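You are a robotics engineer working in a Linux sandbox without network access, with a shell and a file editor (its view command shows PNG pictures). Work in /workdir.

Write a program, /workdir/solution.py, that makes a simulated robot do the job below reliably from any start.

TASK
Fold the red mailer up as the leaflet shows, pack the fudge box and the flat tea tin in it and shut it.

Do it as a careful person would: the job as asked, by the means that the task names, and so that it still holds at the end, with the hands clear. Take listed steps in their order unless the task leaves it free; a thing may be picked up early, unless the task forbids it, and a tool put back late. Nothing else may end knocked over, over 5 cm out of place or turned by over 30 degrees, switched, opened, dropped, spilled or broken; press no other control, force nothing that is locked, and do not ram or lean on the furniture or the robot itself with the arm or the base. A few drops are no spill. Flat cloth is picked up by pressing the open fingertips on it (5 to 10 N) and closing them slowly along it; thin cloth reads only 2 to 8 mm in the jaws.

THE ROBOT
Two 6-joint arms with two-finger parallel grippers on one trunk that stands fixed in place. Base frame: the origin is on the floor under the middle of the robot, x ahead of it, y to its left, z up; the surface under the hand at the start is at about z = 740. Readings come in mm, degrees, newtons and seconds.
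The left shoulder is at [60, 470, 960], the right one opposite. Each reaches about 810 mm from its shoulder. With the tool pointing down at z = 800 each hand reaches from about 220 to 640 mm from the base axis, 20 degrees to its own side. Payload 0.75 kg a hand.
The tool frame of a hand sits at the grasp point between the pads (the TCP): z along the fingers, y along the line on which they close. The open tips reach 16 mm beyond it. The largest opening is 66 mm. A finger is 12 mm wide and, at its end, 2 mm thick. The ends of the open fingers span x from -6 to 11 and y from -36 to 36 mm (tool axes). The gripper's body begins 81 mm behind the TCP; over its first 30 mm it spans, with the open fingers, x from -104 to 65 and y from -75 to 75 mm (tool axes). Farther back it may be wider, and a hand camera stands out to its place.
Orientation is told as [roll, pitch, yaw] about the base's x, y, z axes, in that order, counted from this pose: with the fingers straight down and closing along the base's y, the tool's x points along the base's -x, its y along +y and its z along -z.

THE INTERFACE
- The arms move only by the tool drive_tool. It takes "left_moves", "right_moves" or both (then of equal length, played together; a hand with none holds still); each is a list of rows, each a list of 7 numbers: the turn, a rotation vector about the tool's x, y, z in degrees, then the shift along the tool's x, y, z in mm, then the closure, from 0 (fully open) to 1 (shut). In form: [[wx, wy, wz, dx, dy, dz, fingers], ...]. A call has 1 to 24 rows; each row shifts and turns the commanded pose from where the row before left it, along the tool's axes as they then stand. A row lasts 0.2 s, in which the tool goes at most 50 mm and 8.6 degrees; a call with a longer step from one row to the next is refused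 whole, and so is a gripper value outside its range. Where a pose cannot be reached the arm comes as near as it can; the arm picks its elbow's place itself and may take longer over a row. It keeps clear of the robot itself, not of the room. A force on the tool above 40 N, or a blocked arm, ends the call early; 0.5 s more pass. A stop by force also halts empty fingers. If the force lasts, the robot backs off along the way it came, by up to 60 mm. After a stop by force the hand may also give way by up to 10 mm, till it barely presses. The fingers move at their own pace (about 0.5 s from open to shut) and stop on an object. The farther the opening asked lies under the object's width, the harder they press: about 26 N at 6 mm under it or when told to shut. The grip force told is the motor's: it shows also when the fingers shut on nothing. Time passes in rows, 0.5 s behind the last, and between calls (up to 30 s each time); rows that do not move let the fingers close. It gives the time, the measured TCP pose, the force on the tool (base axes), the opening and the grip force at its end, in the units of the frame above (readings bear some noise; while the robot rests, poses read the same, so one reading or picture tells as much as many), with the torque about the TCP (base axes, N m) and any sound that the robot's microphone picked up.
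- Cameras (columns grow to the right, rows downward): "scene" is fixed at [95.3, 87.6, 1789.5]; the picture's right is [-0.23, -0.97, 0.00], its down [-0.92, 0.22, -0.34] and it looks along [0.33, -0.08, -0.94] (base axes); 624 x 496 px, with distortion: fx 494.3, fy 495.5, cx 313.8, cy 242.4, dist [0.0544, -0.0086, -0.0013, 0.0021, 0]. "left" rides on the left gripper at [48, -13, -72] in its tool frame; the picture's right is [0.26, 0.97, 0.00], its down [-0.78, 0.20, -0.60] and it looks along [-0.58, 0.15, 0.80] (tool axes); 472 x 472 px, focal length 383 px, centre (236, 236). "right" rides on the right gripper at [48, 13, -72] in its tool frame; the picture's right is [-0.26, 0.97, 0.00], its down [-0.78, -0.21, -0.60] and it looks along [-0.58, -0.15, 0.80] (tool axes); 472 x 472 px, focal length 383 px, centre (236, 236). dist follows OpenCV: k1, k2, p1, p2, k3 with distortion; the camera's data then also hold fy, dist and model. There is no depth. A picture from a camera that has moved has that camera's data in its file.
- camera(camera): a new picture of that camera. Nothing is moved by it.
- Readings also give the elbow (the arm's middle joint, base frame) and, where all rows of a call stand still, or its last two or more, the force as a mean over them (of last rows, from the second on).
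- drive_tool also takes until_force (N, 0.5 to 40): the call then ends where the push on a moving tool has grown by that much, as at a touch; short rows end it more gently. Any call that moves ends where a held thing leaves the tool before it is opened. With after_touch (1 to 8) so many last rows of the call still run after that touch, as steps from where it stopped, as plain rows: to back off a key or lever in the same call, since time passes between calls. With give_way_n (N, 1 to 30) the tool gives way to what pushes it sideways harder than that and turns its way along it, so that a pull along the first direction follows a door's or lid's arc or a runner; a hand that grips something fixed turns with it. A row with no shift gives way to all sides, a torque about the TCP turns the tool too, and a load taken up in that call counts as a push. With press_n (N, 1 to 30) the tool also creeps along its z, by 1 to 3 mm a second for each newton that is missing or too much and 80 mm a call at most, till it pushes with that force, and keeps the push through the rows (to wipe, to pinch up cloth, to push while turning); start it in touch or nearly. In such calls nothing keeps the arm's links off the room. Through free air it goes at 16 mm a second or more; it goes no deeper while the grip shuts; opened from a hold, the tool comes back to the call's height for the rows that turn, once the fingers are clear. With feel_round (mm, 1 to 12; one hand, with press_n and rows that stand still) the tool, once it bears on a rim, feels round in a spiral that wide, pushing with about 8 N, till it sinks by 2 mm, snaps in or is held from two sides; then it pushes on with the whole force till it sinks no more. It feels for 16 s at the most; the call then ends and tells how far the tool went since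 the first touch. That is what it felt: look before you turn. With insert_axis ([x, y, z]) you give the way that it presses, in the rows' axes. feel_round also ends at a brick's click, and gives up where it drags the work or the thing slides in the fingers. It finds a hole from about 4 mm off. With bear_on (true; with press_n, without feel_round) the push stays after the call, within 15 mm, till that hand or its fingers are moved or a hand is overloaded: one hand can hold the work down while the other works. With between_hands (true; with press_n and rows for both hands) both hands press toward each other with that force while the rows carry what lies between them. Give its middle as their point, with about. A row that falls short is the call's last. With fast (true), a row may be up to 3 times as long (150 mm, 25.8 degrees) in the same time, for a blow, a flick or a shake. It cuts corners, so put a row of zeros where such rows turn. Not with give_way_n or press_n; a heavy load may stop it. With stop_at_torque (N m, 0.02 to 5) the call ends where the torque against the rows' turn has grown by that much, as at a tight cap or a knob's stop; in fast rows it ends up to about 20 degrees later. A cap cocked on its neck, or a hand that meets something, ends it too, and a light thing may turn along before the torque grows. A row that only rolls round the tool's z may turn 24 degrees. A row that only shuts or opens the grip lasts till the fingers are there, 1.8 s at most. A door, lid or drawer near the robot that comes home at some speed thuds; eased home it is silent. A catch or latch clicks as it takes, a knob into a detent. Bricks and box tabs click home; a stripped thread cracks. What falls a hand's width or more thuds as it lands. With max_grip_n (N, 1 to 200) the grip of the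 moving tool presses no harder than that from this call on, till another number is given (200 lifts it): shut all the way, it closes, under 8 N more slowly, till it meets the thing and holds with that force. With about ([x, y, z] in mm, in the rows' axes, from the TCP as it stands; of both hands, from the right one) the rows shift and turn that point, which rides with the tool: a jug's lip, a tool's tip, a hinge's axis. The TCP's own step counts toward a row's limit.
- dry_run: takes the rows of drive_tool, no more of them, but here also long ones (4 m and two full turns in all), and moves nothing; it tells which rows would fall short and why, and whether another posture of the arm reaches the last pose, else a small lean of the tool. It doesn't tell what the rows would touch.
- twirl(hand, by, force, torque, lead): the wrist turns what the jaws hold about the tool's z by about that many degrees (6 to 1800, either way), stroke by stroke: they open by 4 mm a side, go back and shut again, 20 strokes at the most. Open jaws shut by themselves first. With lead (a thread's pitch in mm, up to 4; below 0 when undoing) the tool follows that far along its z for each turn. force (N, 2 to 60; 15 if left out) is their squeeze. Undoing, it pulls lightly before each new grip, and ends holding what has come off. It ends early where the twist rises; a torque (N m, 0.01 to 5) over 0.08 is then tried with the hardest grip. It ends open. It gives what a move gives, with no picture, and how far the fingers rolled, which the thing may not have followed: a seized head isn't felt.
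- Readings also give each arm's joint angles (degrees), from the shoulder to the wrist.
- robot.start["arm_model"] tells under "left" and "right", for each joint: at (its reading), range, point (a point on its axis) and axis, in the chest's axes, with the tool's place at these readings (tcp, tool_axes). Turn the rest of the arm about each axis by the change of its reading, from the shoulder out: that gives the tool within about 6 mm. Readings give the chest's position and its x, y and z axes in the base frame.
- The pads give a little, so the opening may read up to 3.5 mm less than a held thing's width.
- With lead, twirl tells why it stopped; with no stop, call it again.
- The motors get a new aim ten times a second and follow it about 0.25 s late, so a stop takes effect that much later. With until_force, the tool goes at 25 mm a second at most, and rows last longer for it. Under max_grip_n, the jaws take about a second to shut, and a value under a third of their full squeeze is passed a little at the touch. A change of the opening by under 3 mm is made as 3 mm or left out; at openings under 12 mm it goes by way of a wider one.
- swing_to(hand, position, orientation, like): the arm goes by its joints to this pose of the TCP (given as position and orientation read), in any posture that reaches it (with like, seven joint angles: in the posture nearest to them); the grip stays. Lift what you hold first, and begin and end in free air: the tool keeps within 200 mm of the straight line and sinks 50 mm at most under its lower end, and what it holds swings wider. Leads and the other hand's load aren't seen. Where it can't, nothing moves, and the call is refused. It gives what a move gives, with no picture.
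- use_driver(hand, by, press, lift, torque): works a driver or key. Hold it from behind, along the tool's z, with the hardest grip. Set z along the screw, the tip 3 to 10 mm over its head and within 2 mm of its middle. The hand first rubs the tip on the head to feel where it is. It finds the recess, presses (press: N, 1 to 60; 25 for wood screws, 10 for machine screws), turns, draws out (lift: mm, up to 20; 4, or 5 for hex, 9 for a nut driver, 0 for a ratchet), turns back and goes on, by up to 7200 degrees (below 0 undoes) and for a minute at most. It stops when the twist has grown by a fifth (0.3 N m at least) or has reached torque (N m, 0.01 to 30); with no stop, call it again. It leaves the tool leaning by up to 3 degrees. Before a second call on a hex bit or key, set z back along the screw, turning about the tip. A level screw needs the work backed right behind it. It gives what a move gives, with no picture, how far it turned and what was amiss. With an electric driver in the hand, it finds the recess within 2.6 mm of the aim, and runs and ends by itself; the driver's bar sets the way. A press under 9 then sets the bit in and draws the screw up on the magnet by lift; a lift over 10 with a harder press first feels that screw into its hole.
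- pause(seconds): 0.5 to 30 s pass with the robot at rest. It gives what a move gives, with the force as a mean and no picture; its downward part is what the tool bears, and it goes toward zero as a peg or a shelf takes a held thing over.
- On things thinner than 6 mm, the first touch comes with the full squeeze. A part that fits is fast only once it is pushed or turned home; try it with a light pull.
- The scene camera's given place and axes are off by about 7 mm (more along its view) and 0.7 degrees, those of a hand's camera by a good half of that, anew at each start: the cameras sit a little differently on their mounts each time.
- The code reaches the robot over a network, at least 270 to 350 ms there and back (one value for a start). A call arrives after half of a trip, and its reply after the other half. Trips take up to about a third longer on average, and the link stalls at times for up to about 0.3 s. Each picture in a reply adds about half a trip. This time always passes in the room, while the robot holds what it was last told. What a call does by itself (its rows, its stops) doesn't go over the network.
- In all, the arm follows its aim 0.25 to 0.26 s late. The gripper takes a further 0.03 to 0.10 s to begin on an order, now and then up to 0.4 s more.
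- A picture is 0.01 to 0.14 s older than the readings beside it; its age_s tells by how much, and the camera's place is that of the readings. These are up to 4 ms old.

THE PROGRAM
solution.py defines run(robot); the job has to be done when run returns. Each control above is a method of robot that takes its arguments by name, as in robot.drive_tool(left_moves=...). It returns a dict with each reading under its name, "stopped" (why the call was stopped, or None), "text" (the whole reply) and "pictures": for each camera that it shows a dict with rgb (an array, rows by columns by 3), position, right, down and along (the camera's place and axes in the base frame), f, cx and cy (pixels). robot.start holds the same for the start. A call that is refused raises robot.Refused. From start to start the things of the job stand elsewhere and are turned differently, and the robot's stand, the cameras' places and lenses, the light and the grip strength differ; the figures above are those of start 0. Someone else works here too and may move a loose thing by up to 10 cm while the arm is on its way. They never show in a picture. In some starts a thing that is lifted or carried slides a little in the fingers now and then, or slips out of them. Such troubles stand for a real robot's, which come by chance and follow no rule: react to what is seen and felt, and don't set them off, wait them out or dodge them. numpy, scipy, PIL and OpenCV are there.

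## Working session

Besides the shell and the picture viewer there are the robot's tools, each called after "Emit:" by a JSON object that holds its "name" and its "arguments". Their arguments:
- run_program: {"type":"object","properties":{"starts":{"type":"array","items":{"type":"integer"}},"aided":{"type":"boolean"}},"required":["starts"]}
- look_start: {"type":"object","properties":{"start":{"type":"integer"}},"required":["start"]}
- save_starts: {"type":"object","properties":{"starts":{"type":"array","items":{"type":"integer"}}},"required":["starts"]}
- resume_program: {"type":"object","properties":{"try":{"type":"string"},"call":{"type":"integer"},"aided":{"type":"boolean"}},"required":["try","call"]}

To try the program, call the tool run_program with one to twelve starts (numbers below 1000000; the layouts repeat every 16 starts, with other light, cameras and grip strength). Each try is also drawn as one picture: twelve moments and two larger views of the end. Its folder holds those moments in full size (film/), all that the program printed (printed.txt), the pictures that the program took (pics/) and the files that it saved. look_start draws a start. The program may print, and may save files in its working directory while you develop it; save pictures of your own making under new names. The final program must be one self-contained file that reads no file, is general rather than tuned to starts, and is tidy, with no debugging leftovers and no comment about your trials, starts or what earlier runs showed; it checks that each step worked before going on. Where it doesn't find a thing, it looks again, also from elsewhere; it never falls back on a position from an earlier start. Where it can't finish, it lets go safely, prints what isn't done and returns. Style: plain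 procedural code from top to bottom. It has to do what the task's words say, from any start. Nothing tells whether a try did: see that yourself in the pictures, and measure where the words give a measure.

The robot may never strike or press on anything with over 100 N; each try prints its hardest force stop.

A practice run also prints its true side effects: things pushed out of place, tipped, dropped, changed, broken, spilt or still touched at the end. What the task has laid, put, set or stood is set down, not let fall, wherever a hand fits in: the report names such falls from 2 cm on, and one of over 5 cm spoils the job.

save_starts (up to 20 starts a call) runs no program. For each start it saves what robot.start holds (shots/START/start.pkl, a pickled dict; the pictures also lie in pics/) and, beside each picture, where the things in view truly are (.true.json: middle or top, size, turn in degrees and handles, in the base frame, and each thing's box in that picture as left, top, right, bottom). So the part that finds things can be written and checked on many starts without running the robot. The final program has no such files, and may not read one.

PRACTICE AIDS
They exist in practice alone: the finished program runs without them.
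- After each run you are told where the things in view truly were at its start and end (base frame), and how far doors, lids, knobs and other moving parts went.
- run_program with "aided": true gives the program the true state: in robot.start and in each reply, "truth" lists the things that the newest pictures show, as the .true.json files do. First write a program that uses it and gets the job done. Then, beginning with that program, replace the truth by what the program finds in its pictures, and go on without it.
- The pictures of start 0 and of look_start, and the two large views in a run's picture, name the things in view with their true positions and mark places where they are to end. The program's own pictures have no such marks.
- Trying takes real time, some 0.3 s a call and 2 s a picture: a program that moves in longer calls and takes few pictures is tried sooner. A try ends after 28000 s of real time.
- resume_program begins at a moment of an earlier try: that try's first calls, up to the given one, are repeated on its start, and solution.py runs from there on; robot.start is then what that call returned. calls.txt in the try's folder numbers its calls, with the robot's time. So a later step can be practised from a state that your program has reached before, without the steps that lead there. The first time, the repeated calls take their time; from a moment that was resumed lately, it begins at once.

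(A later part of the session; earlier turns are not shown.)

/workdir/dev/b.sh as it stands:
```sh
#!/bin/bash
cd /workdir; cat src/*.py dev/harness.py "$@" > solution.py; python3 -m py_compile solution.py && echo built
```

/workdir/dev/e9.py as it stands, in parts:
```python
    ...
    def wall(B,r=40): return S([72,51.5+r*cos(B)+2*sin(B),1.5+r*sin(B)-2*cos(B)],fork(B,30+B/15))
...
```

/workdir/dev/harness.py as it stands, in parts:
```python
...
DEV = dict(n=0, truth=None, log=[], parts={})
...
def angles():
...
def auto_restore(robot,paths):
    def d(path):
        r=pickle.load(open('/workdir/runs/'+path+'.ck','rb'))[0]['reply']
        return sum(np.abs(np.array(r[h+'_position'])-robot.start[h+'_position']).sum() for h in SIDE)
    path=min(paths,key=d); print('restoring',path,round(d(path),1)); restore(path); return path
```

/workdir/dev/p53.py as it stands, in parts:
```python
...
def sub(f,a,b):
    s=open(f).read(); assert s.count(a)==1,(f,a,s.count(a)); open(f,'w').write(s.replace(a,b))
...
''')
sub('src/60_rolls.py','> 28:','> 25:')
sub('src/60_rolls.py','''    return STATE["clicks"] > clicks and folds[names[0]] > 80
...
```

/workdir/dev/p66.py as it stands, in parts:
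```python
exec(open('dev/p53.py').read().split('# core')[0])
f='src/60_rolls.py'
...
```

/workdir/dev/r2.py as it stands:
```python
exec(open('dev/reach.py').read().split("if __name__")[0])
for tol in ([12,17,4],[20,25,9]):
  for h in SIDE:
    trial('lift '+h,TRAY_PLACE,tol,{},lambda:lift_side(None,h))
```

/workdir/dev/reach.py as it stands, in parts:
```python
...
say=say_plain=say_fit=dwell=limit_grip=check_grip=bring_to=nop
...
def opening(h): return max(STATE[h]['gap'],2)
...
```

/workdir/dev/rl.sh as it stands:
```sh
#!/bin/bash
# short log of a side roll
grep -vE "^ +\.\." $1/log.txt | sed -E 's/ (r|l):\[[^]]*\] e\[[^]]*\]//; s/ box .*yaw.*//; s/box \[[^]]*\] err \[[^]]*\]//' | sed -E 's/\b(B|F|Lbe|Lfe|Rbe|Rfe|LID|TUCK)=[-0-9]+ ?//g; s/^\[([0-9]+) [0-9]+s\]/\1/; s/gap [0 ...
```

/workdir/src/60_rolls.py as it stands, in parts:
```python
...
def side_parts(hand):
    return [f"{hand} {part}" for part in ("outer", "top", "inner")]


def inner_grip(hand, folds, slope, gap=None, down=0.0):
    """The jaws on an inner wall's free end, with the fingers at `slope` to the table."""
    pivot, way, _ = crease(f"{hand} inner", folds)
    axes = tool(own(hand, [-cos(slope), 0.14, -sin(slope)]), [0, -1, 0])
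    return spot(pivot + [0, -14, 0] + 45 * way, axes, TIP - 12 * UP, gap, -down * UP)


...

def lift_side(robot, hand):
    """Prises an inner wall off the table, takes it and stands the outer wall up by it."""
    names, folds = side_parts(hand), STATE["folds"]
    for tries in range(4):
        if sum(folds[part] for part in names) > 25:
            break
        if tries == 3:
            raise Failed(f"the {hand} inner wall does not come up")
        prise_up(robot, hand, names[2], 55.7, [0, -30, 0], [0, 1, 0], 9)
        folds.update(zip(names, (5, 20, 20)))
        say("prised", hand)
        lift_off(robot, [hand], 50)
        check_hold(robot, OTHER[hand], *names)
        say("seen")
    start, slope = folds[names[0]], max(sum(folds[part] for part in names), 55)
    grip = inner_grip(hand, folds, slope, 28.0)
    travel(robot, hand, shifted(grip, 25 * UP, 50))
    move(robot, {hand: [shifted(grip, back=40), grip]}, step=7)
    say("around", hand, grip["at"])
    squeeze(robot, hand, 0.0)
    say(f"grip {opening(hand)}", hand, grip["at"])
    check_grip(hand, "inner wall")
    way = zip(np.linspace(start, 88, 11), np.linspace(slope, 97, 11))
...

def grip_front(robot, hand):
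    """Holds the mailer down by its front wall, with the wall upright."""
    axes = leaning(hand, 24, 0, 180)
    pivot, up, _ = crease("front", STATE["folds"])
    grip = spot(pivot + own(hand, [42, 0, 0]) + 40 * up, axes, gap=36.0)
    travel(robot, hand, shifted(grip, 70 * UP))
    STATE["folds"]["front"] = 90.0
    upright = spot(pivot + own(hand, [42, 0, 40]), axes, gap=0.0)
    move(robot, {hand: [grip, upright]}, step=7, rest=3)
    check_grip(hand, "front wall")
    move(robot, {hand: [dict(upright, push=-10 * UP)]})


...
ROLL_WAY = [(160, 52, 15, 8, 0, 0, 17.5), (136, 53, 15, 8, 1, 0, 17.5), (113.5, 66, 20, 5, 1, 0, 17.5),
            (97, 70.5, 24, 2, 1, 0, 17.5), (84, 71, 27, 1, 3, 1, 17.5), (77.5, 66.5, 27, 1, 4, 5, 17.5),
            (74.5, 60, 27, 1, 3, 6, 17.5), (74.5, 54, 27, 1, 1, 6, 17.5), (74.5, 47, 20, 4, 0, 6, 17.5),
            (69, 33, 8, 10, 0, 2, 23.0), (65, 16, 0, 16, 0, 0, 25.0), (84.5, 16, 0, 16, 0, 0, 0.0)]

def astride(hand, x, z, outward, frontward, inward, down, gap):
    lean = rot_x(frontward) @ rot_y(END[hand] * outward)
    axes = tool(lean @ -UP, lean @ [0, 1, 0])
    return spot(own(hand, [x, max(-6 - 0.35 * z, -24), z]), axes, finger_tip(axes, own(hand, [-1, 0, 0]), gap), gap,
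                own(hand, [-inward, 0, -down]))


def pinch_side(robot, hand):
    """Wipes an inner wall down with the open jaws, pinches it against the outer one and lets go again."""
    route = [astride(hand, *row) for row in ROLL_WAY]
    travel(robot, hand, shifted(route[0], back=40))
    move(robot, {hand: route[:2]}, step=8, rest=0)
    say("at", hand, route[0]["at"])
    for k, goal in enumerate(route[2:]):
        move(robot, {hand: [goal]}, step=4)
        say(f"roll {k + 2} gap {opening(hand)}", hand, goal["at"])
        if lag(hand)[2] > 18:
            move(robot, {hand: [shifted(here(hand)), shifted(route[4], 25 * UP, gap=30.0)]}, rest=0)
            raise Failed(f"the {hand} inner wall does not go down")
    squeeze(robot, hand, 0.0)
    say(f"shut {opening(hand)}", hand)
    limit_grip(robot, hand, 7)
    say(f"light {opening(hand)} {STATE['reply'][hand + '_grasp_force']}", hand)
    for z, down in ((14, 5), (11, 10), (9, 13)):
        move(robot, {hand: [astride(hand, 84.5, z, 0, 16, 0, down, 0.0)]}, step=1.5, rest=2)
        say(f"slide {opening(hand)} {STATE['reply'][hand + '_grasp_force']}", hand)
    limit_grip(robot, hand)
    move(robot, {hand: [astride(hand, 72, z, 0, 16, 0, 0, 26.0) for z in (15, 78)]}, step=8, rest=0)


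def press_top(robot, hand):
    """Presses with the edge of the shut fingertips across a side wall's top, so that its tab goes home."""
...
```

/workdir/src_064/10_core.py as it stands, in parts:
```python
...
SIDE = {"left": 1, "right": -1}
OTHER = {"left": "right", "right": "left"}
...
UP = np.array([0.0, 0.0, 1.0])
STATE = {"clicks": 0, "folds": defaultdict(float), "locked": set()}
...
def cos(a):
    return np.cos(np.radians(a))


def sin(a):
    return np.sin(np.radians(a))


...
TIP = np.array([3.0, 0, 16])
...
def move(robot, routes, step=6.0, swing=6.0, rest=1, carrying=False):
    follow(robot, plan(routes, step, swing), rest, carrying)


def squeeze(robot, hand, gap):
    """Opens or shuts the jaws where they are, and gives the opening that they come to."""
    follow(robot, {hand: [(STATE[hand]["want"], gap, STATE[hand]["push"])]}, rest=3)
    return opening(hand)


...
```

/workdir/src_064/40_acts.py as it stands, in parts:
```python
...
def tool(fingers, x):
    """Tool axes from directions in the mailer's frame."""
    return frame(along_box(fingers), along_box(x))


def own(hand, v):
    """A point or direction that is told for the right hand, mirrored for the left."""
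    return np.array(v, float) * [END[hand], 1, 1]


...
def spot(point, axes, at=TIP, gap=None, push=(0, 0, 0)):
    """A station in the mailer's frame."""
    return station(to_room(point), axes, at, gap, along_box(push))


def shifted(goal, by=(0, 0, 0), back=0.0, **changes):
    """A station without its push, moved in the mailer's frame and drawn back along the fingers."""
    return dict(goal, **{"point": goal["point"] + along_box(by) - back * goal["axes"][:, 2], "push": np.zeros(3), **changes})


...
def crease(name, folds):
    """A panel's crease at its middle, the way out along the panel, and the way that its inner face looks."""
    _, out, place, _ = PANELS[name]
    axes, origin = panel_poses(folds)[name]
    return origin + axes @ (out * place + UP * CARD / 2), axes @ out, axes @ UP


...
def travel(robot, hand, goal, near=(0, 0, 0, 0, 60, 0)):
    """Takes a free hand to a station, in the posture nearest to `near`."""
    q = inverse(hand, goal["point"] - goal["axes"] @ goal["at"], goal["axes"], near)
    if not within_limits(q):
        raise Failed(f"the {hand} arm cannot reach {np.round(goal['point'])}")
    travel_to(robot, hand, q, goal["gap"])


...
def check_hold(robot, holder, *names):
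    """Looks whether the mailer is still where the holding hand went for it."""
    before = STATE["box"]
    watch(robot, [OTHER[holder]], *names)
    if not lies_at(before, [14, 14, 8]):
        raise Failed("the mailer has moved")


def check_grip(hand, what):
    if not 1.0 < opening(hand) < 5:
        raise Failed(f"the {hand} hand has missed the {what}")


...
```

```bash
cd /workdir; dev/rl.sh runs/067_start32 R
```

```text
 ~~ 445 agree 0.88 Lout=49(49) Ltop=57(33) Lin=55(80);449 hold:Lin=80 ; ~~ 451 agree 0.88 Ltop=58(32) Lin=57(80);454 at:Lin=80 Lout=49 Ltop=33 ;455 roll 2:Lin=80 Lout=52 Ltop=33 ;456 roll 3:Lin=80 Lout=52 Ltop=33 ;457 roll 4:Lin=83 Lout=60 Ltop=36 ;458 roll 5:Lin=78 Lout=66 Ltop=41 ;459 roll 6:Lin=72 Lout=70 Ltop=46 ;460 roll 7:Lin=68 Lout=70 Ltop=50 ;461 roll 8:Lin=65 Lout=70 Ltop=53 ;462 AGAIN roll the left inner wall does not go down:Lin=80 Lout=51 Ltop=34 ; ~~ 474 agree 0.87 Ltop=58(34) Lin=55(79);478 hold:Lin=79 ; ~~ 480 agree 0.87 Ltop=59(34) Lin=56(79);483 at:Lin=79 Lout=50 Ltop=34 ;484 roll 2:Lin=79 Lout=52 Ltop=34 ;485 roll 3:Lin=79 Lout=52 Ltop=34 ;486 roll 4:Lin=84 Lout=56 Ltop=36 ;487 roll 5:Lin=80 Lout=62 Ltop=40 ;488 roll 6:Lin=78 Lout=65 Ltop=41 ;489 roll 7:Lin=76 Lout=67 Ltop=43 ;490 roll 8:Lin=75 Lout=68 Ltop=43 ;491 AGAIN roll the left inner wall does not go down:Lin=80 Lout=50 Ltop=34 ; ~~ 503 agree 0.86 Ltop=58(34) Lin=54(80);506 grip:Lin=79 ;508 carried:Lin=79 ; ~~ 513 agree 0.88 Ltop=59(34) Lin=54(79);517 hold:Lin=79 ; ~~ 519 agree 0.89 Ltop=60(34) Lin=55(79);522 at:Lin=79 Lout=50 Ltop=34 ;523 roll 2:Lin=79 Lout=50 Ltop=34 ;524 roll 3:Lin=79 Lout=50 Ltop=34 ;525 roll 4:Lin=84 Lout=55 Ltop=36 ;526 roll 5:Lin=80 Lout=62 Ltop=40 ;527 roll 6:Lin=75 Lout=65 Ltop=44 ;528 roll 7:Lin=72 Lout=66 Ltop=46 ;529 roll 8:Lin=70 Lout=67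 Ltop=48 ;530 AGAIN roll the left inner wall does not go down:Lin=80 Lout=50 Ltop=34 ; ~~ 542 agree 0.87 Ltop=59(34) Lin=54(79);544 resync:Lin=79 ;547 hold:Lin=79 ; ~~ 549 agree 0.88 (86) Ltop=60(35) Lin=54(79);552 at:Lin=79 Lout=49 Ltop=34 ;553 roll 2:Lin=79 Lout=49 Ltop=34 ;554 roll 3:Lin=79 Lout=49 Ltop=34 ;555 roll 4:Lin=84 Lout=55 Ltop=35 ;556 roll 5:Lin=81 Lout=61 Ltop=39 ;557 roll 6:Lin=78 Lout=64 Ltop=41 ;558 roll 7:Lin=74 Lout=65 Ltop=44 ;559 roll 8:Lin=73 Lout=65 Ltop=46 ;560 AGAIN roll the left inner wall does not go down:Lin=80 Lout=49 Ltop=34 ; ~~ 572 agree 0.88 (88) Ltop=60(34) Lin=53(80);576 hold:Lin=80 ; ~~ 578 agree 0.89 (86) Ltop=61(35) Lin=54(80);581 at:Lin=80 Lout=49 Ltop=34 ;582 roll 2:Lin=80 Lout=49 Ltop=34 ;583 roll 3:Lin=80 Lout=49 Ltop=34 ;584 roll 4:Lin=82 Lout=52 Ltop=35 ;585 roll 5:Lin=83 Lout=57 Ltop=37 ;586 roll 6:Lin=82 Lout=60 Ltop=38 ;587 roll 7:Lin=82 Lout=61 Ltop=38 ;588 roll 8:Lin=81 Lout=62 Ltop=39 ;589 AGAIN roll the left inner wall does not go down:Lin=80 Lout=48 Ltop=34 ;
```

```bash
cd /workdir; cat > dev/p68.py <<'EOF'
exec(open('dev/p53.py').read().split('# core')[0])
f='src/60_rolls.py'
s=open(f).read()
a=s.index('def inner_grip'); b=s.index('def lift_side')
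s=s[:a]+'''def inner_grip(hand, angles, slope=None, gap=None, force=0.0):
    """The jaws on the inner wall of a side whose three creases are at `angles`; they push along the outer wall."""
    names, slope = side_parts(hand), sum(angles) if slope is None else slope
    folds = dict(zip(names, angles))
    pivot, way, _ = crease(names[2], folds)
    axes = tool(own(hand, [-cos(slope), 0.14, -sin(slope)]), [0, -1, 0])
    return spot(pivot + [0, -14, 0] + 42 * way, axes, TIP - 16 * UP, gap, -force * crease(names[0], folds)[1])


'''+s[b:]
a=s.index('    start, slope = folds[names[0]]'); b=s.index('def grip_front')
s=s[:a]+'''    angles = [folds[part] for part in names]
    grip = inner_grip(hand, angles, max(sum(angles), 55), 28.0)
    travel(robot, hand, shifted(grip, 25 * UP, 50))
    move(robot, {hand: [shifted(grip, back=40), grip]}, step=7)
    say("around", hand, grip["at"])
    squeeze(robot, hand, 0.0)
    say(f"grip {opening(hand)}", hand, grip["at"])
    check_grip(hand, "inner wall")
    move(robot, {hand: [inner_grip(hand, angles, force=angles[0] / 30) for angles in np.linspace([5, 25, 25], [90, 4, 4], 11)]}, rest=2)
    say("lifted", hand, grip["at"])
    move(robot, {hand: [inner_grip(hand, angles) for angles in np.linspace([90, 4, 4], [22, 70, 12], 9)]})
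    say("low", hand, grip["at"])
    for force in (4, 8):
        move(robot, {hand: [inner_grip(hand, [22, 85, -3], force=force)]}, rest=2)
        say(f"pushed {force}", SIDE, grip["at"])
    folds.update(zip(names, (42, 36, 4)))
    grip = inner_grip(hand, [42, 36, 4], gap=24.0)
    move(robot, {hand: [dict(grip, gap=0.0), grip]}, step=7, rest=2)
    say("back", hand, grip["at"])
    move(robot, {hand: [shifted(grip, back=45)]}, step=10, rest=0)


'''+s[b:]
open(f,'w').write(s)
EOF
python3 dev/p68.py; cat > dev/e.py <<'EOF'
def main(robot):
    DEV['quiet']=1
    cases={'063_start32/402':'left','063_start40/272':'right','063_start43/309':'right','063_start38/330':'left'}
    h=cases[auto_restore(robot,cases)]; names=side_parts(h)
    lift_side(robot,h); check_hold(robot,OTHER[h],*names)
    if STATE['folds'][names[0]]>25:
        pinch_side(robot,h); press_top(robot,h)
EOF
dev/b.sh dev/e.py; python3 dev/r2.py
```

```text
built
lift left [12, 17, 4] {'j': ((18, 'l', 5), (1, 1, -1)), 'p': ((30, 'l'), (-1, -1, 1)), 'x': 525} []
lift right [12, 17, 4] {'j': ((18, 'r', 5), (1, -1, 1)), 'p': ((30, 'r'), (-1, -1, -1)), 'x': 525} []
lift left [20, 25, 9] {'j': ((10, 'l', 5), (1, 1, -1)), 'p': ((7, 'l'), (-1, -1, 1)), 'x': 537} []
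lift right [20, 25, 9] {'j': ((10, 'r', 5), (1, -1, 1)), 'p': ((7, 'r'), (-1, -1, -1)), 'x': 537} []
```

Emit:
{"name": "resume_program", "arguments": {"try": "063_start32", "call": 402, "aided": true}}

```text
start 32: the program ran to its end; ended at 1207 s after 38 calls; force stops 0; side effects: gift mailer front is still touched; picture: runs/068_start32/film.png
truly, at the start (base frame, mm): red mailer middle [405.0, -6.0, 741.0], turned 131.0 degrees; fudge box middle [398.0, 407.0, 748.0], turned -116.0 degrees; red mailer inside top [402.0, -9.0, 743.0], turned 131.0 degrees; flat tea tin middle [391.0, -290.0, 748.0], turned 57.0 degrees; red mailer lid middle [285.0, -110.0, 741.0], turned to -0.0 degrees (shut 90.0, open 0.0); red mailer left lid wing middle [348.0, -185.0, 741.0], turned to 0.0 degrees (shut 90.0, open 0.0); red mailer back wall middle [344.0, -59.0, 741.0], turned to -0.0 degrees (shut 90.0, open 0.0); red mailer tuck flap middle [228.0, -159.0, 741.0], turned to -0.0 degrees (shut 90.0, open 0.0); red mailer left back ear middle [416.0, -139.0, 741.0], turned to 0.0 degrees (shut 90.0, open 0.0); red mailer right inner wall middle [287.0, 131.0, 741.0], turned to -0.0 degrees (shut 90.0, open 0.0); red mailer right wall top middle [307.0, 107.0, 741.0], turned to -0.0 degrees (shut 90.0, open 0.0); red mailer right outer wall middle [328.0, 83.0, 741.0], turned to -0.0 degrees (shut 90.0, open 0.0); red mailer right front ear middle [395.0, 127.0, 741.0], turned to -0.0 degrees (shut 90.0, open 0.0); red mailer right lid wing middle [220.0, -36.0, 741.0], turned to 0.0 degrees (shut 90.0, open 0.0); red mailer left outer wall middle [482.0, -95.0, 741.0], turned to -0.0 degrees (shut 90.0, open 0.0); red mailer right back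 ear middle [275.0, 24.0, 741.0], turned to 0.0 degrees (shut 90.0, open 0.0)
truly, at the end (base frame, mm): red mailer middle [381.0, -8.0, 742.0], turned -92.0 degrees; fudge box middle [398.0, 407.0, 748.0], turned -116.0 degrees; red mailer inside top [385.0, -8.0, 743.0], turned -92.0 degrees; flat tea tin middle [384.0, -392.0, 748.0], turned 42.0 degrees; red mailer right front ear middle [349.0, -92.0, 769.0], turned to 89.4 degrees (shut 90.0, open 0.0); red mailer front wall middle [330.0, -6.0, 770.0], turned to 89.9 degrees (shut 90.0, open 0.0); red mailer right inner wall middle [378.0, -89.0, 771.0], turned to 84.7 degrees (shut 90.0, open 0.0); red mailer right wall top middle [378.0, -93.0, 799.0], turned to 94.6 degrees (shut 90.0, open 0.0); red mailer right outer wall middle [378.0, -96.0, 771.0], turned to 89.5 degrees (shut 90.0, open 0.0); red mailer left lid wing middle [438.0, 88.0, 850.0], turned to 0.2 degrees (shut 90.0, open 0.0); red mailer left wall top middle [385.0, 77.0, 799.0], turned to 95.0 degrees (shut 90.0, open 0.0); red mailer right back ear middle [407.0, -94.0, 769.0], turned to 89.4 degrees (shut 90.0, open 0.0); red mailer left inner wall middle [385.0, 73.0, 771.0], turned to 84.3 degrees (shut 90.0, open 0.0); red mailer left outer wall middle [385.0, 81.0, 771.0], turned to 89.5 degrees (shut 90.0, open 0.0); red mailer left front ear middle [356.0, 78.0, 769.0], turned to 89.4 degrees (shut 90.0, open 0.0); red mailer lid middle [434.0, -10.0, 850.0], turned to -0.1 degrees (shut 90.0, open 0.0)
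truly, parts that move: red mailer lid turns from 90 (shut) to 0 (open) degrees: -0 at the start, -0.1 to -0 on the way, -0.1 at the end; red mailer left lid wing turns from 90 (shut) to 0 (open) degrees: 0 at the start, 0 to 0.2 on the way, 0.2 at the end; red mailer back wall turns from 90 (shut) to 0 (open) degrees: -0 at the start, -0 to 89.3 on the way, 89.3 at the end; red mailer tuck flap turns from 90 (shut) to 0 (open) degrees: -0 at the start, -0 to 0.3 on the way, 0.3 at the end; red mailer left back ear turns from 90 (shut) to 0 (open) degrees: 0 at the start, 0 to 102.9 on the way, 89.4 at the end; red mailer right inner wall turns from 90 (shut) to 0 (open) degrees: -0 at the start, -0 to 84.7 on the way, 84.7 at the end; red mailer right wall top turns from 90 (shut) to 0 (open) degrees: -0 at the start, -0 to 94.8 on the way, 94.6 at the end; red mailer right outer wall turns from 90 (shut) to 0 (open) degrees: -0 at the start, -0 to 89.5 on the way, 89.5 at the end
restoring 063_start32/402 0.6
```

```bash
cd /workdir; head -8 runs/068_start32/log.txt | cut -c1-220; dev/rl.sh runs/068_start32 R
```

```text
[405 1124s] around l:[-181.8  -13.4   33.8] e[ 0.8  0.6 -4.2] F[-1. -2.  2.] | B=89 F=90 Lbe=85 Lfe=88 Lin=48 Rbe=89 Rfe=89 Rin=84 Rout=90 Rtop=95 box 380 -7 742 yaw -92 tilt 0
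[406 1126s] grip 2.9 l:[-179.7  -13.1   35.3] e[ 2.9  0.9 -2.7] F[-3. -4. 10.] | B=89 F=90 Lbe=85 Lfe=88 Lin=50 Rbe=89 Rfe=89 Rin=84 Rout=90 Rtop=95 box 380 -7 741 yaw -92 tilt 0
[408 1134s] lifted l:[-81.5 -13.1 108.7] e[0.2 0.9 0.6] F[-5. -3. 10.] | F=90 Lbe=89 Lfe=89 Lin=15 Lout=89 Ltop=-3 Rbe=89 Rfe=89 Rin=85 Rout=90 Rtop=95 box 381 -7 741 yaw -92 tilt 0
[409 1139s] low l:[-135.5  -11.5   67.3] e[-3.6  2.5 -3.3] F[-5. -1.  4.] | F=90 Lbe=86 Lfe=88 Lin=79 Lout=21 Ltop=6 Rbe=89 Rfe=89 Rin=85 Rout=90 Rtop=95 box 381 -7 741 yaw -92 tilt 0
[410 1140s] pushed 4 l:[-133.4  -11.5   66.6] e[-3.2  2.5 -3.7] F[-12.  -4.   5.] r:[ 50.8 -51.9  50.8] e[ 2.  -2.3 -5.3] F[ 3. -1. 20.] | F=90 Lbe=86 Lfe=88 Lin=82 Lout=21 Ltop=8 Rbe=89 Rfe=89 Rin=85 Rout=90 Rtop=95 box
[411 1142s] pushed 8 l:[-132.6  -11.5   66.8] e[-2.4  2.5 -3.5] F[-13.  -2.   6.] r:[ 50.9 -51.9  50.7] e[ 2.1 -2.3 -5.4] F[ 4. -1. 21.] | F=90 Lbe=86 Lfe=88 Lin=82 Lout=21 Ltop=8 Rbe=89 Rfe=89 Rin=85 Rout=90 Rtop=95 box
[412 1145s] back l:[-139.8  -12.6   86. ] e[-1.1  1.4 -2.6] F[ 3.  2. -1.] | F=90 Lbe=86 Lfe=88 Lin=44 Lout=40 Rbe=89 Rfe=89 Rin=85 Rout=90 Rtop=95 box 381 -8 742 yaw -92 tilt 0
   ~~ 417 agree 0.91 box [381.6  -1.6 -91. ] err [ 1.  -0.1  0.2] Lout=39(40) Ltop=37 Lin=5
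405 around:Lin=48 ;406 grip 2.9:Lin=50 ;408 lifted:Lin=15 Lout=89 Ltop=-3 ;409 low:Lin=79 Lout=21 Ltop=6 ;410 pushed 4 r:[ 50.8 -51.9 50.8] e[ 2. -2.3 -5.3] F[ 3. -1. 20.]:Lin=82 Lout=21 Ltop=8 ;411 pushed 8 r:[ 50.9 -51.9 50.7] e[ 2.1 -2.3 -5.4] F[ 4. -1. 21.]:Lin=82 Lout=21 Ltop=8 ;412 back:Lin=44 Lout=40 ; ~~ 417 agree 0.91 Lout=39(40) Ltop=37 Lin=5;420 at:Lin=46 Lout=49 Ltop=2 ;421 roll 2:Lin=44 Lout=70 ;422 roll 3:Lin=44 Lout=84 ;423 roll 4:Lin=44 Lout=91 Ltop=10 ;424 roll 5:Lin=46 Lout=91 Ltop=67 ;425 roll 6:Lin=44 Lout=91 Ltop=99 ;426 roll 7:Lin=44 Lout=91 Ltop=98 ;427 roll 8:Lin=64 Lout=89 Ltop=97 ;428 roll 9:Lin=73 Lout=89 Ltop=90 ;429 roll 10:Lin=74 Lout=89 Ltop=89 ;430 roll 11:Lin=110 Lout=90 Ltop=70 ;431 shut 8.4:Lin=110 Lout=90 Ltop=70 ;432 light 8.4 14.4:Lin=110 Lout=90 Ltop=70 ;433 slide 8.7 14.4:Lin=108 Lout=90 Ltop=72 ; ## 434 {'heard': 'click'};434 slide 9.0 7.4:Lin=100 Lout=90 Ltop=80 ;435 slide 9.3 7.4:Lin=100 Lout=90 Ltop=80 ;438 above:Lin=99 Lout=90 Ltop=81 ;439 pressed:Lin=84 Lout=90 Ltop=95 ;
```

```bash
cd /workdir; cat > dev/rs.py <<'EOF'
import glob,re,sys,numpy as np
rows=[]
for d in sorted(sum([glob.glob(f'runs/{p}_start*') for p in sys.argv[1:]],[])):
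    cur=None
    for l in open(d+'/log.txt'):
        m=re.match(r'\[\d+ \d+s\] (at|roll \d+) (?:gap \S+ )?([lr]):\[(.*?)\] e\[(.*?)\] F\[(.*?)\] \|(.*)',l)
        if not m: continue
        S=m[2].upper(); g=lambda k:float((re.findall(S+k+r'=(-?\d+)',m[6]) or [0])[0])
        if m[1]=='at': cur={}; rows.append((d[5:]+S,cur))
        cur[m[1]]=(np.abs(np.array(m[3].split(),float)),np.array(m[5].split(),float),g('top'),g('in'))
for n,c in sorted(rows,key=lambda r:r[1].get('roll 4',[[0,0,0]])[0][2]):
    if 'roll 8' in c: print(n[:3],n[9:].ljust(3),'at %2.0f/%2.0f'%c['at'][2:],' | '.join('%4.1f %4.1f F%2.0f %2.0f %3.0f/%3.0f'%(c[k][0][0],c[k][0][2],abs(c[k][1][0]),c[k][1][2],*c[k][2:]) for k in ('roll 3','roll 4','roll 5','roll 6')),'| %3.0f/%3.0f'%c['roll 8'][2:])
EOF
python3 dev/rs.py 060 063 066 068
```

```text
068 32L at  2/46 96.3 65.9 F 2 -0   0/ 44 | 86.6 66.5 F11  4  10/ 44 | 79.8 62.1 F 9  9  67/ 46 | 78.1 58.4 F15 16  99/ 44 |  97/ 64
060 18L at  5/32 98.1 68.2 F 2  1   5/ 31 | 86.5 68.6 F 8  3  13/ 36 | 77.5 63.9 F 4  5  57/ 39 | 75.3 53.5 F 3  2  86/ 48 |  98/ 62
063 43R at  3/40 97.3 68.8 F 3  1   3/ 38 | 85.1 68.6 F 7  4  12/ 46 | 78.2 65.1 F 7  7  45/ 51 | 73.6 57.7 F 2  6  66/ 59 |  85/ 76
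060 19L at  2/36 97.8 68.6 F 3  1   0/ 34 | 86.9 68.7 F11  5  14/ 42 | 81.3 64.2 F 9  9  63/ 42 | 75.2 57.1 F 3  6  76/ 53 |  98/ 62
060 28R at  9/26 98.1 68.3 F 2  1   9/ 25 | 86.9 68.7 F 7  2  17/ 27 | 79.6 63.2 F 7  7  66/ 32 | 74.8 55.3 F 2  5  83/ 48 |  92/ 70
063 38L at  2/34 97.9 68.4 F 3  2   0/ 32 | 85.9 68.7 F 9  5  11/ 38 | 79.7 64.7 F 8  8  56/ 41 | 74.5 56.5 F 2  6  80/ 50 |  98/ 62
066 32L at  0/50 96.7 66.4 F 4  0   0/ 48 | 83.4 68.7 F 9  4  11/ 58 | 75.7 64.1 F 3  6  23/  0 | 73.9 53.4 F 2  4  15/124 |  22/135
063 47L at  2/34 97.9 68.8 F 3  1   0/ 32 | 85.5 68.9 F 6  4  10/ 39 | 78.2 64.7 F 5  8  48/ 44 | 75.1 54.0 F 3  5  88/ 46 |  98/ 62
060 31L at  3/48 98.1 68.8 F 2  0   3/ 42 | 84.7 69.0 F 6  2   8/ 48 | 78.9 65.6 F 6  8  34/ 60 | 73.9 57.0 F 2  6  63/ 66 |  78/ 85
063 41L at  2/35 97.9 69.0 F 3  1   0/ 33 | 86.3 69.0 F 9  3  10/ 38 | 78.1 64.7 F 6  8  51/ 44 | 74.3 56.8 F 2  5  79/ 49 |  98/ 62
060 16L at  2/36 97.6 69.1 F 3  0   0/ 34 | 85.5 69.1 F 8  4  10/ 41 | 77.9 65.1 F 6  8  46/ 47 | 74.5 55.5 F 2  5  70/ 65 |  88/ 72
060 21R at  3/39 98.1 68.9 F 3  0   3/ 38 | 86.0 69.1 F 6  3  10/ 43 | 79.7 64.5 F 7  8  56/ 48 | 74.7 55.3 F 3  6  68/ 75 |  88/ 74
063 32R at  9/35 98.3 68.9 F 3  1   9/ 33 | 86.5 69.1 F 7  3  16/ 36 | 80.1 63.7 F 7  8  67/ 40 | 75.0 56.7 F 3  5  79/ 51 |  90/ 71
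063 40L at  2/36 97.5 69.6 F 4  1   0/ 34 | 86.7 69.1 F10  4  14/ 42 | 77.7 64.5 F 4  6  56/ 43 | 74.0 57.0 F 5  8  71/ 58 |  98/ 62
060 16R at  5/33 97.6 69.2 F 2  1   4/ 31 | 85.9 69.2 F 8  4  14/ 37 | 79.9 64.5 F 8  8  60/ 40 | 73.9 55.3 F 3  4  83/ 52 |  92/ 71
063 43L at  0/42 98.6 69.3 F 2  1   0/ 40 | 86.2 69.2 F 8  4  10/ 48 | 79.1 65.8 F 7  8  43/ 55 | 74.4 57.4 F 3  7  65/ 66 |  85/ 78
063 36L at  0/40 97.5 69.1 F 3  1   0/ 38 | 85.0 69.3 F 7  3   9/ 47 | 77.3 65.1 F 5  7  38/ 59 | 75.3 54.8 F 6  8  68/ 87 |  78/ 86
063 39R at  5/32 98.2 70.0 F 2  0   5/ 30 | 85.1 69.3 F 6  2  13/ 36 | 77.9 64.8 F 6  8  52/ 42 | 74.7 54.9 F 1  5  82/ 54 |  91/ 71
063 39L at  2/34 98.1 69.2 F 3  1   0/ 32 | 85.7 69.3 F 8  3  10/ 39 | 77.8 66.4 F 5  7  41/ 46 | 74.2 57.0 F 2  6  77/ 50 |  98/ 62
060 19R at 27/ 9 97.8 69.2 F 3  1  27/  9 | 85.3 69.4 F 4  2  28/  9 | 78.1 63.9 F 7  6  73/ 10 | 74.3 59.4 F 3 10  89/ 17 |  94/ 66
060 17L at  0/38 98.7 68.7 F 3  1   0/ 36 | 86.7 69.5 F 6  3   9/ 42 | 77.5 65.8 F 6  7  47/ 50 | 75.2 55.4 F 3  5  71/ 69 |  84/ 79
060 26L at  0/37 97.9 69.8 F 1  0   0/ 35 | 85.6 69.5 F 8  4  11/ 43 | 78.8 66.2 F 6  7  45/ 46 | 74.4 57.2 F 1  6  76/ 53 |  96/ 66
060 30L at  3/40 97.5 68.5 F 3 -0   3/ 38 | 85.7 69.5 F 6  3   9/ 43 | 79.6 65.9 F 7  9  41/ 53 | 74.5 57.5 F 1  6  69/ 60 |  95/ 67
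063 45R at  4/36 98.1 69.5 F 3  0   4/ 34 | 85.8 69.5 F 6  2   9/ 37 | 78.3 65.4 F 5  9  47/ 46 | 74.3 55.5 F 3  6  76/ 61 |  89/ 73
060 30R at  3/40 98.0 69.8 F 2  1   3/ 38 | 85.0 69.6 F 5  2   8/ 42 | 78.7 66.0 F 7  9  40/ 54 | 74.2 59.3 F 1  6  69/ 55 |  90/ 72
063 36R at  2/36 97.8 69.3 F 3  1   0/ 34 | 85.5 69.7 F 6  3   8/ 38 | 78.6 65.8 F 6  8  47/ 45 | 73.1 57.7 F 1  6  76/ 51 |  92/ 69
063 42R at  5/32 96.5 70.3 F 3  0   4/ 30 | 84.8 69.7 F 8  3  14/ 38 | 76.2 65.2 F 4  7  53/ 42 | 74.3 55.5 F 3  5  78/ 57 |  90/ 73
060 28L at  2/35 97.8 70.1 F 4 -0   0/ 33 | 85.6 69.8 F 7  3   9/ 40 | 80.5 65.9 F 8  8  40/ 48 | 75.0 57.4 F 2  6  74/ 52 |  91/ 72
060 18R at  5/31 97.1 69.4 F 3  0   5/ 29 | 86.0 69.9 F 8  4  13/ 33 | 79.3 64.7 F 8  8  64/ 37 | 73.7 57.2 F 3  6  81/ 49 |  90/ 70
063 42L at  4/33 97.3 69.5 F 3  1   4/ 31 | 85.0 70.1 F 6  3  14/ 38 | 76.1 65.7 F 5  6  47/ 47 | 74.0 57.8 F 4  7  75/ 50 |  99/ 62
063 47R at  6/31 98.0 69.5 F 3  1   5/ 29 | 85.6 70.2 F 6  4  13/ 35 | 77.2 66.2 F 6  6  45/ 43 | 74.6 56.1 F 2  4  83/ 47 |  92/ 68
063 40R at 25/11 97.9 68.7 F 3  1  25/ 10 | 83.5 70.4 F 3  2  28/ 10 | 78.4 66.1 F 6  6  56/ 14 | 75.2 59.9 F 4  9  88/ 15 |  93/ 67
060 17R at 26/10 97.2 70.7 F 2  0  25/ 10 | 83.4 70.6 F 3  1  26/ 10 | 77.1 65.5 F 5  7  59/ 14 | 75.3 60.4 F 6  9  83/ 16 |  91/ 68
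060 21L at  0/40 98.3 70.7 F 3  0   0/ 38 | 84.9 70.6 F 4  1   6/ 44 | 78.7 65.5 F 6  8  32/ 62 | 75.1 59.1 F 3  6  58/ 64 |  85/ 76
063 45L at  0/41 97.3 69.5 F 3 -0   0/ 39 | 84.7 70.6 F 5  2   5/ 42 | 78.4 66.3 F 7  8  29/ 62 | 73.6 58.7 F 2  7  59/ 64 |  84/ 78
060 26R at  0/38 97.5 70.2 F 2  1   0/ 36 | 84.7 71.0 F 6  4   8/ 43 | 77.0 66.5 F 5  8  42/ 55 | 73.3 59.0 F 2  7  69/ 57 |  88/ 73
063 38R at  5/35 97.8 71.2 F 3  1   5/ 34 | 83.9 71.3 F 4  2   6/ 36 | 78.1 66.7 F 6  7  25/ 58 | 73.8 59.4 F 2  7  59/ 58 |  90/ 70
060 31R at 50/ 0 98.2 70.4 F 2  1  50/  0 | 83.8 71.4 F 3  1  50/  0 | 76.1 64.3 F 2  4  77/  3 | 74.2 59.3 F 3  7  92/  6 |  97/ 63
063 41R at  4/33 97.2 69.5 F 3  1   4/ 31 | 85.7 71.5 F 5  2  12/ 38 | 77.8 66.1 F 4  6  45/ 48 | 75.0 57.0 F 3  6  76/ 56 |  91/ 70
060 31R at 67/ 3 98.0 70.8 F 4  2  65/  3 | 83.3 72.2 F 3  2  65/  3 | 74.4 70.7 F 4 10  67/  0 | 69.4 70.3 F 4 17  75/  0 |  88/  0
```

```bash
cd /workdir; cat > dev/p69.py <<'EOF'
exec(open('dev/p53.py').read().split('# core')[0])
f='src/60_rolls.py'
s=open(f).read()
a=s.index('    move(robot, {hand: [inner_grip(hand, angles, force=angles[0] / 30)'); b=s.index('    say("back", hand, grip["at"])')
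s=s[:a]+'''    move(robot, {hand: [inner_grip(hand, angles, down=angles[0] / 30) for angles in np.linspace([5, 25, 25], [90, 0, 0], 11)]}, rest=2)
    say("lifted", hand, grip["at"])
    folds.update(zip(names, (43, 16, 16)))
    grip = inner_grip(hand, [43, 16, 16], gap=24.0)
    move(robot, {hand: [inner_grip(hand, angles) for angles in np.linspace([78, 4, 4], [43, 16, 16], 4)] + [grip]}, step=7, rest=2)
'''+s[b:]
open(f,'w').write(s)
sub(f,'gap=None, force=0.0):\n    """The jaws on the inner wall of a side whose three creases are at `angles`; they push along the outer wall."""','gap=None, down=0.0):\n    """The jaws on the inner wall of a side whose three creases are at `angles`, with the fingers at `slope` to the table."""')
sub(f,'''    names, slope = side_parts(hand), sum(angles) if slope is None else slope
    folds = dict(zip(names, angles))
    pivot, way, _ = crease(names[2], folds)
''','''    slope = sum(angles) if slope is None else slope
    pivot, way, _ = crease(f"{hand} inner", dict(zip(side_parts(hand), angles)))
''')
sub(f,'-force * crease(names[0], folds)[1])','-down * UP)')
sub(f,'''(97, 70.5, 24, 2, 1, 0, 17.5), (84, 71, 27, 1, 3, 1, 17.5)''','''(97, 69.5, 24, 2, 1, 0, 17.5), (84, 70, 27, 1, 3, 2, 17.5)''')
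sub(f,'''

def astride(''','''# A wall that has been rolled in and has sprung out again is stood up by the outer finger.
SECOND_ROLL_WAY = [(108, 76, 35, 2, 0, 0, 50.0), (80, 74, 35, 2, 1, 0, 50.0), (50, 76, 35, 1, 2, 0, 50.0),
                   (70, 68, 35, 1, 2, 0, 26.0), (74.5, 60, 32, 1, 2, 6, 19.0)] + ROLL_WAY[7:]


def astride(''')
sub(f,'''    route = [astride(hand, *row) for row in ROLL_WAY]
''','''    rolled = sum(STATE["folds"][part] for part in side_parts(hand)[1:]) > 85
    route = [astride(hand, *row) for row in (SECOND_ROLL_WAY if rolled else ROLL_WAY)]
''')
sub(f,'shifted(route[4], 25 * UP, gap=30.0)]','shifted(astride(hand, *ROLL_WAY[4]), 25 * UP, gap=30.0)]')
EOF
python3 dev/p69.py; cat > dev/e.py <<'EOF'
def main(robot):
    DEV['quiet']=1
    cases={'063_start32/402':'left','063_start40/272':'right','063_start43/309':'right','063_start38/330':'left','067_start32/449':'left'}
    h=cases[auto_restore(robot,cases)]; names=side_parts(h)
    if STATE['folds'][names[0]]<25: lift_side(robot,h)
    check_hold(robot,OTHER[h],*names)
    if STATE['folds'][names[0]]>25:
        pinch_side(robot,h); press_top(robot,h)
EOF
dev/b.sh dev/e.py; python3 dev/r2.py
```

```text
built
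lift left [12, 17, 4] {'j': ((18, 'l', 5), (1, 1, -1)), 'p': ((30, 'l'), (-1, -1, 1)), 'x': 525} []
lift right [12, 17, 4] {'j': ((18, 'r', 5), (1, -1, 1)), 'p': ((30, 'r'), (-1, -1, -1)), 'x': 525} []
lift left [20, 25, 9] {'j': ((10, 'l', 5), (1, 1, -1)), 'p': ((7, 'l'), (-1, -1, 1)), 'x': 537} []
lift right [20, 25, 9] {'j': ((10, 'r', 5), (1, -1, 1)), 'p': ((7, 'r'), (-1, -1, -1)), 'x': 537} []
```

Emit:
{"name": "resume_program", "arguments": {"try": "067_start32", "call": 449, "aided": true}}

```text
start 32: the program ran to its end; ended at 1268 s after 11 calls; force stops 0; side effects: gift mailer front is still touched; gift mailer left inner is still touched; picture: runs/069_start32/film.png
truly, at the start (base frame, mm): red mailer middle [405.0, -6.0, 741.0], turned 131.0 degrees; fudge box middle [398.0, 407.0, 748.0], turned -116.0 degrees; red mailer inside top [402.0, -9.0, 743.0], turned 131.0 degrees; flat tea tin middle [391.0, -290.0, 748.0], turned 57.0 degrees; red mailer lid middle [285.0, -110.0, 741.0], turned to -0.0 degrees (shut 90.0, open 0.0); red mailer left lid wing middle [348.0, -185.0, 741.0], turned to 0.0 degrees (shut 90.0, open 0.0); red mailer back wall middle [344.0, -59.0, 741.0], turned to -0.0 degrees (shut 90.0, open 0.0); red mailer tuck flap middle [228.0, -159.0, 741.0], turned to -0.0 degrees (shut 90.0, open 0.0); red mailer left back ear middle [416.0, -139.0, 741.0], turned to 0.0 degrees (shut 90.0, open 0.0); red mailer right inner wall middle [287.0, 131.0, 741.0], turned to -0.0 degrees (shut 90.0, open 0.0); red mailer right wall top middle [307.0, 107.0, 741.0], turned to -0.0 degrees (shut 90.0, open 0.0); red mailer right outer wall middle [328.0, 83.0, 741.0], turned to -0.0 degrees (shut 90.0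, open 0.0); red mailer right front ear middle [395.0, 127.0, 741.0], turned to -0.0 degrees (shut 90.0, open 0.0); red mailer right lid wing middle [220.0, -36.0, 741.0], turned to 0.0 degrees (shut 90.0, open 0.0); red mailer left outer wall middle [482.0, -95.0, 741.0], turned to -0.0 degrees (shut 90.0, open 0.0); red mailer right back ear middle [275.0, 24.0, 741.0], turned to 0.0 degrees (shut 90.0, open 0.0)
truly, at the end (base frame, mm): red mailer middle [380.0, -9.0, 741.0], turned -93.0 degrees; fudge box middle [398.0, 407.0, 748.0], turned -116.0 degrees; red mailer inside top [384.0, -9.0, 743.0], turned -93.0 degrees; flat tea tin middle [384.0, -392.0, 748.0], turned 42.0 degrees; red mailer left front ear middle [355.0, 77.0, 769.0], turned to 89.5 degrees (shut 90.0, open 0.0); red mailer left wall top middle [384.0, 77.0, 802.0], turned to 49.9 degrees (shut 90.0, open 0.0); red mailer left inner wall middle [383.0, 68.0, 776.0], turned to 117.6 degrees (shut 90.0, open 0.0); red mailer left outer wall middle [384.0, 79.0, 771.0], turned to 89.7 degrees (shut 90.0, open 0.0); red mailer right front ear middle [346.0, -93.0, 769.0], turned to 89.4 degrees (shut 90.0, open 0.0); red mailer front wall middle [328.0, -7.0, 770.0], turned to 89.7 degrees (shut 90.0, open 0.0); red mailer right inner wall middle [376.0, -90.0, 771.0], turned to 84.9 degrees (shut 90.0, open 0.0); red mailer right wall top middle [375.0, -94.0, 799.0], turned to 94.3 degrees (shut 90.0, open 0.0); red mailer right outer wall middle [375.0, -98.0, 771.0], turned to 89.5 degrees (shut 90.0, open 0.0); red mailer right back ear middle [405.0, -96.0, 769.0], turned to 89.4 degrees (shut 90.0, open 0.0); red mailer left lid wing middle [437.0, 86.0, 850.0], turned to 0.2 degrees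 (shut 90.0, open 0.0); red mailer back wall middle [431.0, -12.0, 771.0], turned to 89.2 degrees (shut 90.0, open 0.0)
truly, parts that move: red mailer lid turns from 90 (shut) to 0 (open) degrees: -0 at the start, -0.1 to -0 on the way, -0.1 at the end; red mailer left lid wing turns from 90 (shut) to 0 (open) degrees: 0 at the start, 0 to 0.2 on the way, 0.2 at the end; red mailer back wall turns from 90 (shut) to 0 (open) degrees: -0 at the start, -0 to 89.3 on the way, 89.2 at the end; red mailer tuck flap turns from 90 (shut) to 0 (open) degrees: -0 at the start, -0 to 0.3 on the way, 0.3 at the end; red mailer left back ear turns from 90 (shut) to 0 (open) degrees: 0 at the start, 0 to 87.8 on the way, 85.5 at the end; red mailer right inner wall turns from 90 (shut) to 0 (open) degrees: -0 at the start, -0 to 84.9 on the way, 84.9 at the end; red mailer right wall top turns from 90 (shut) to 0 (open) degrees: -0 at the start, -0 to 94.6 on the way, 94.3 at the end; red mailer right outer wall turns from 90 (shut) to 0 (open) degrees: -0 at the start, -0 to 89.5 on the way, 89.5 at the end
restoring 067_start32/449 0.8
FAILED the left arm cannot reach [363.  70. 777.]
```

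Emit:
{"name": "resume_program", "arguments": {"try": "063_start32", "call": 402, "aided": true}}

```text
start 32: the program ran to its end; ended at 1199 s after 35 calls; force stops 0; side effects: gift mailer front is still touched; picture: runs/070_start32/film.png
truly, at the start (base frame, mm): red mailer middle [405.0, -6.0, 741.0], turned 131.0 degrees; fudge box middle [398.0, 407.0, 748.0], turned -116.0 degrees; red mailer inside top [402.0, -9.0, 743.0], turned 131.0 degrees; flat tea tin middle [391.0, -290.0, 748.0], turned 57.0 degrees; red mailer lid middle [285.0, -110.0, 741.0], turned to -0.0 degrees (shut 90.0, open 0.0); red mailer left lid wing middle [348.0, -185.0, 741.0], turned to 0.0 degrees (shut 90.0, open 0.0); red mailer back wall middle [344.0, -59.0, 741.0], turned to -0.0 degrees (shut 90.0, open 0.0); red mailer tuck flap middle [228.0, -159.0, 741.0], turned to -0.0 degrees (shut 90.0, open 0.0); red mailer left back ear middle [416.0, -139.0, 741.0], turned to 0.0 degrees (shut 90.0, open 0.0); red mailer right inner wall middle [287.0, 131.0, 741.0], turned to -0.0 degrees (shut 90.0, open 0.0); red mailer right wall top middle [307.0, 107.0, 741.0], turned to -0.0 degrees (shut 90.0, open 0.0); red mailer right outer wall middle [328.0, 83.0, 741.0], turned to -0.0 degrees (shut 90.0, open 0.0); red mailer right front ear middle [395.0, 127.0, 741.0], turned to -0.0 degrees (shut 90.0, open 0.0); red mailer right lid wing middle [220.0, -36.0, 741.0], turned to 0.0 degrees (shut 90.0, open 0.0); red mailer left outer wall middle [482.0, -95.0, 741.0], turned to -0.0 degrees (shut 90.0, open 0.0); red mailer right back ear middle [275.0, 24.0, 741.0], turned to 0.0 degrees (shut 90.0, open 0.0)
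truly, at the end (base frame, mm): red mailer middle [381.0, -8.0, 741.0], turned -92.0 degrees; fudge box middle [398.0, 407.0, 748.0], turned -116.0 degrees; red mailer inside top [385.0, -8.0, 743.0], turned -92.0 degrees; flat tea tin middle [384.0, -392.0, 748.0], turned 42.0 degrees; red mailer right front ear middle [349.0, -92.0, 769.0], turned to 89.4 degrees (shut 90.0, open 0.0); red mailer front wall middle [330.0, -6.0, 770.0], turned to 89.9 degrees (shut 90.0, open 0.0); red mailer right inner wall middle [378.0, -89.0, 771.0], turned to 84.7 degrees (shut 90.0, open 0.0); red mailer right wall top middle [378.0, -93.0, 799.0], turned to 94.6 degrees (shut 90.0, open 0.0); red mailer right outer wall middle [378.0, -96.0, 771.0], turned to 89.5 degrees (shut 90.0, open 0.0); red mailer left lid wing middle [438.0, 88.0, 850.0], turned to 0.2 degrees (shut 90.0, open 0.0); red mailer left wall top middle [385.0, 77.0, 799.0], turned to 94.9 degrees (shut 90.0, open 0.0); red mailer right back ear middle [407.0, -94.0, 769.0], turned to 89.4 degrees (shut 90.0, open 0.0); red mailer left inner wall middle [385.0, 74.0, 771.0], turned to 84.4 degrees (shut 90.0, open 0.0); red mailer left outer wall middle [385.0, 81.0, 771.0], turned to 89.5 degrees (shut 90.0, open 0.0); red mailer left front ear middle [356.0, 79.0, 769.0], turned to 89.4 degrees (shut 90.0, open 0.0); red mailer lid middle [434.0, -10.0, 849.0], turned to -0.2 degrees (shut 90.0, open 0.0)
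truly, parts that move: red mailer lid turns from 90 (shut) to 0 (open) degrees: -0 at the start, -0.2 to -0 on the way, -0.2 at the end; red mailer left lid wing turns from 90 (shut) to 0 (open) degrees: 0 at the start, 0 to 0.2 on the way, 0.2 at the end; red mailer back wall turns from 90 (shut) to 0 (open) degrees: -0 at the start, -0 to 89.2 on the way, 89.2 at the end; red mailer tuck flap turns from 90 (shut) to 0 (open) degrees: -0 at the start, -0 to 0.3 on the way, 0.3 at the end; red mailer left back ear turns from 90 (shut) to 0 (open) degrees: 0 at the start, 0 to 106.1 on the way, 89.4 at the end; red mailer right inner wall turns from 90 (shut) to 0 (open) degrees: -0 at the start, -0 to 84.7 on the way, 84.7 at the end; red mailer right wall top turns from 90 (shut) to 0 (open) degrees: -0 at the start, -0 to 94.8 on the way, 94.6 at the end; red mailer right outer wall turns from 90 (shut) to 0 (open) degrees: -0 at the start, -0 to 89.5 on the way, 89.5 at the end
restoring 063_start32/402 0.6
```

```bash
cd /workdir; dev/rl.sh runs/069_start32 R; dev/rl.sh runs/070_start32 R; python3 dev/rs.py 070
```

```text
 ~~ 451 agree 0.88 Lout=49(49) Ltop=58(32) Lin=56(80);455 at:Lin=80 Lout=53 Ltop=33 ;456 roll 2:Lin=80 Lout=86 Ltop=33 ;457 roll 3:Lin=80 Lout=85 Ltop=33 ;458 roll 4:Lin=93 Lout=84 Ltop=42 ;459 roll 5:Lin=113 Lout=88 Ltop=41 ;460 roll 6:Lin=117 Lout=90 Ltop=50 ;
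405 around:Lin=48 ;406 grip 2.9:Lin=51 ;408 lifted:Lin=5 Lout=90 Ltop=-4 ;409 back:Lin=33 Lout=42 ; ~~ 414 agree 0.90 Lout=41(42) Ltop=17 Lin=17;417 at:Lin=37 Lout=54 ;418 roll 2:Lin=34 Lout=70 ;419 roll 3:Lin=34 Lout=84 ;420 roll 4:Lin=34 Lout=91 Ltop=11 ;421 roll 5:Lin=34 Lout=91 Ltop=59 ;422 roll 6:Lin=52 Lout=87 Ltop=83 ;423 roll 7:Lin=71 Lout=88 Ltop=83 ;424 roll 8:Lin=72 Lout=89 Ltop=91 ;425 roll 9:Lin=74 Lout=89 Ltop=88 ;426 roll 10:Lin=73 Lout=89 Ltop=89 ;427 roll 11:Lin=109 Lout=90 Ltop=71 ;428 shut 8.4:Lin=109 Lout=90 Ltop=71 ;429 light 8.7 8.3:Lin=109 Lout=90 Ltop=71 ;430 slide 9.0 7.7:Lin=101 Lout=90 Ltop=80 ; ## 431 {'heard': 'click'};431 slide 9.0 7.2:Lin=101 Lout=90 Ltop=80 ;432 slide 9.0 7.3:Lin=100 Lout=90 Ltop=80 ;435 above:Lin=100 Lout=90 Ltop=79 ;436 pressed:Lin=84 Lout=90 Ltop=95 ;
070 32L at  0/37 96.7 65.9 F 4  0   0/ 34 | 86.8 66.3 F13  7  11/ 34 | 81.0 63.6 F11 11  59/ 34 | 75.1 54.9 F 2  5  83/ 52 |  91/ 72
```

```bash
cd /workdir; cat > dev/p71.py <<'EOF'
exec(open('dev/p53.py').read().split('# core')[0])
f='src/60_rolls.py'
s=open(f).read()
a=s.index('# A wall that has been rolled in'); b=s.index('def astride')
s=s[:a]+'''# Where the wall has been rolled in and has sprung out again, the fingertip has to bear on the wall top itself.
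LOW_ROLL_WAY = [(160, 40, 15, 8, 0, 0, 17.5), (130, 42, 18, 6, 1, 0, 17.5), (102, 54, 24, 2, 2, 0, 17.5),
                (91, 58, 27, 1, 4, 0, 17.5), (87.5, 66.5, 27, 1, 5, 0, 17.5), (81, 65, 27, 1, 4, 6, 17.5),
                (77, 63, 27, 1, 3, 8, 17.5)] + ROLL_WAY[6:]


'''+s[b:]
open(f,'w').write(s.replace('SECOND_ROLL_WAY','LOW_ROLL_WAY'))
EOF
python3 dev/p71.py; dev/b.sh dev/e.py
```

```text
built
```

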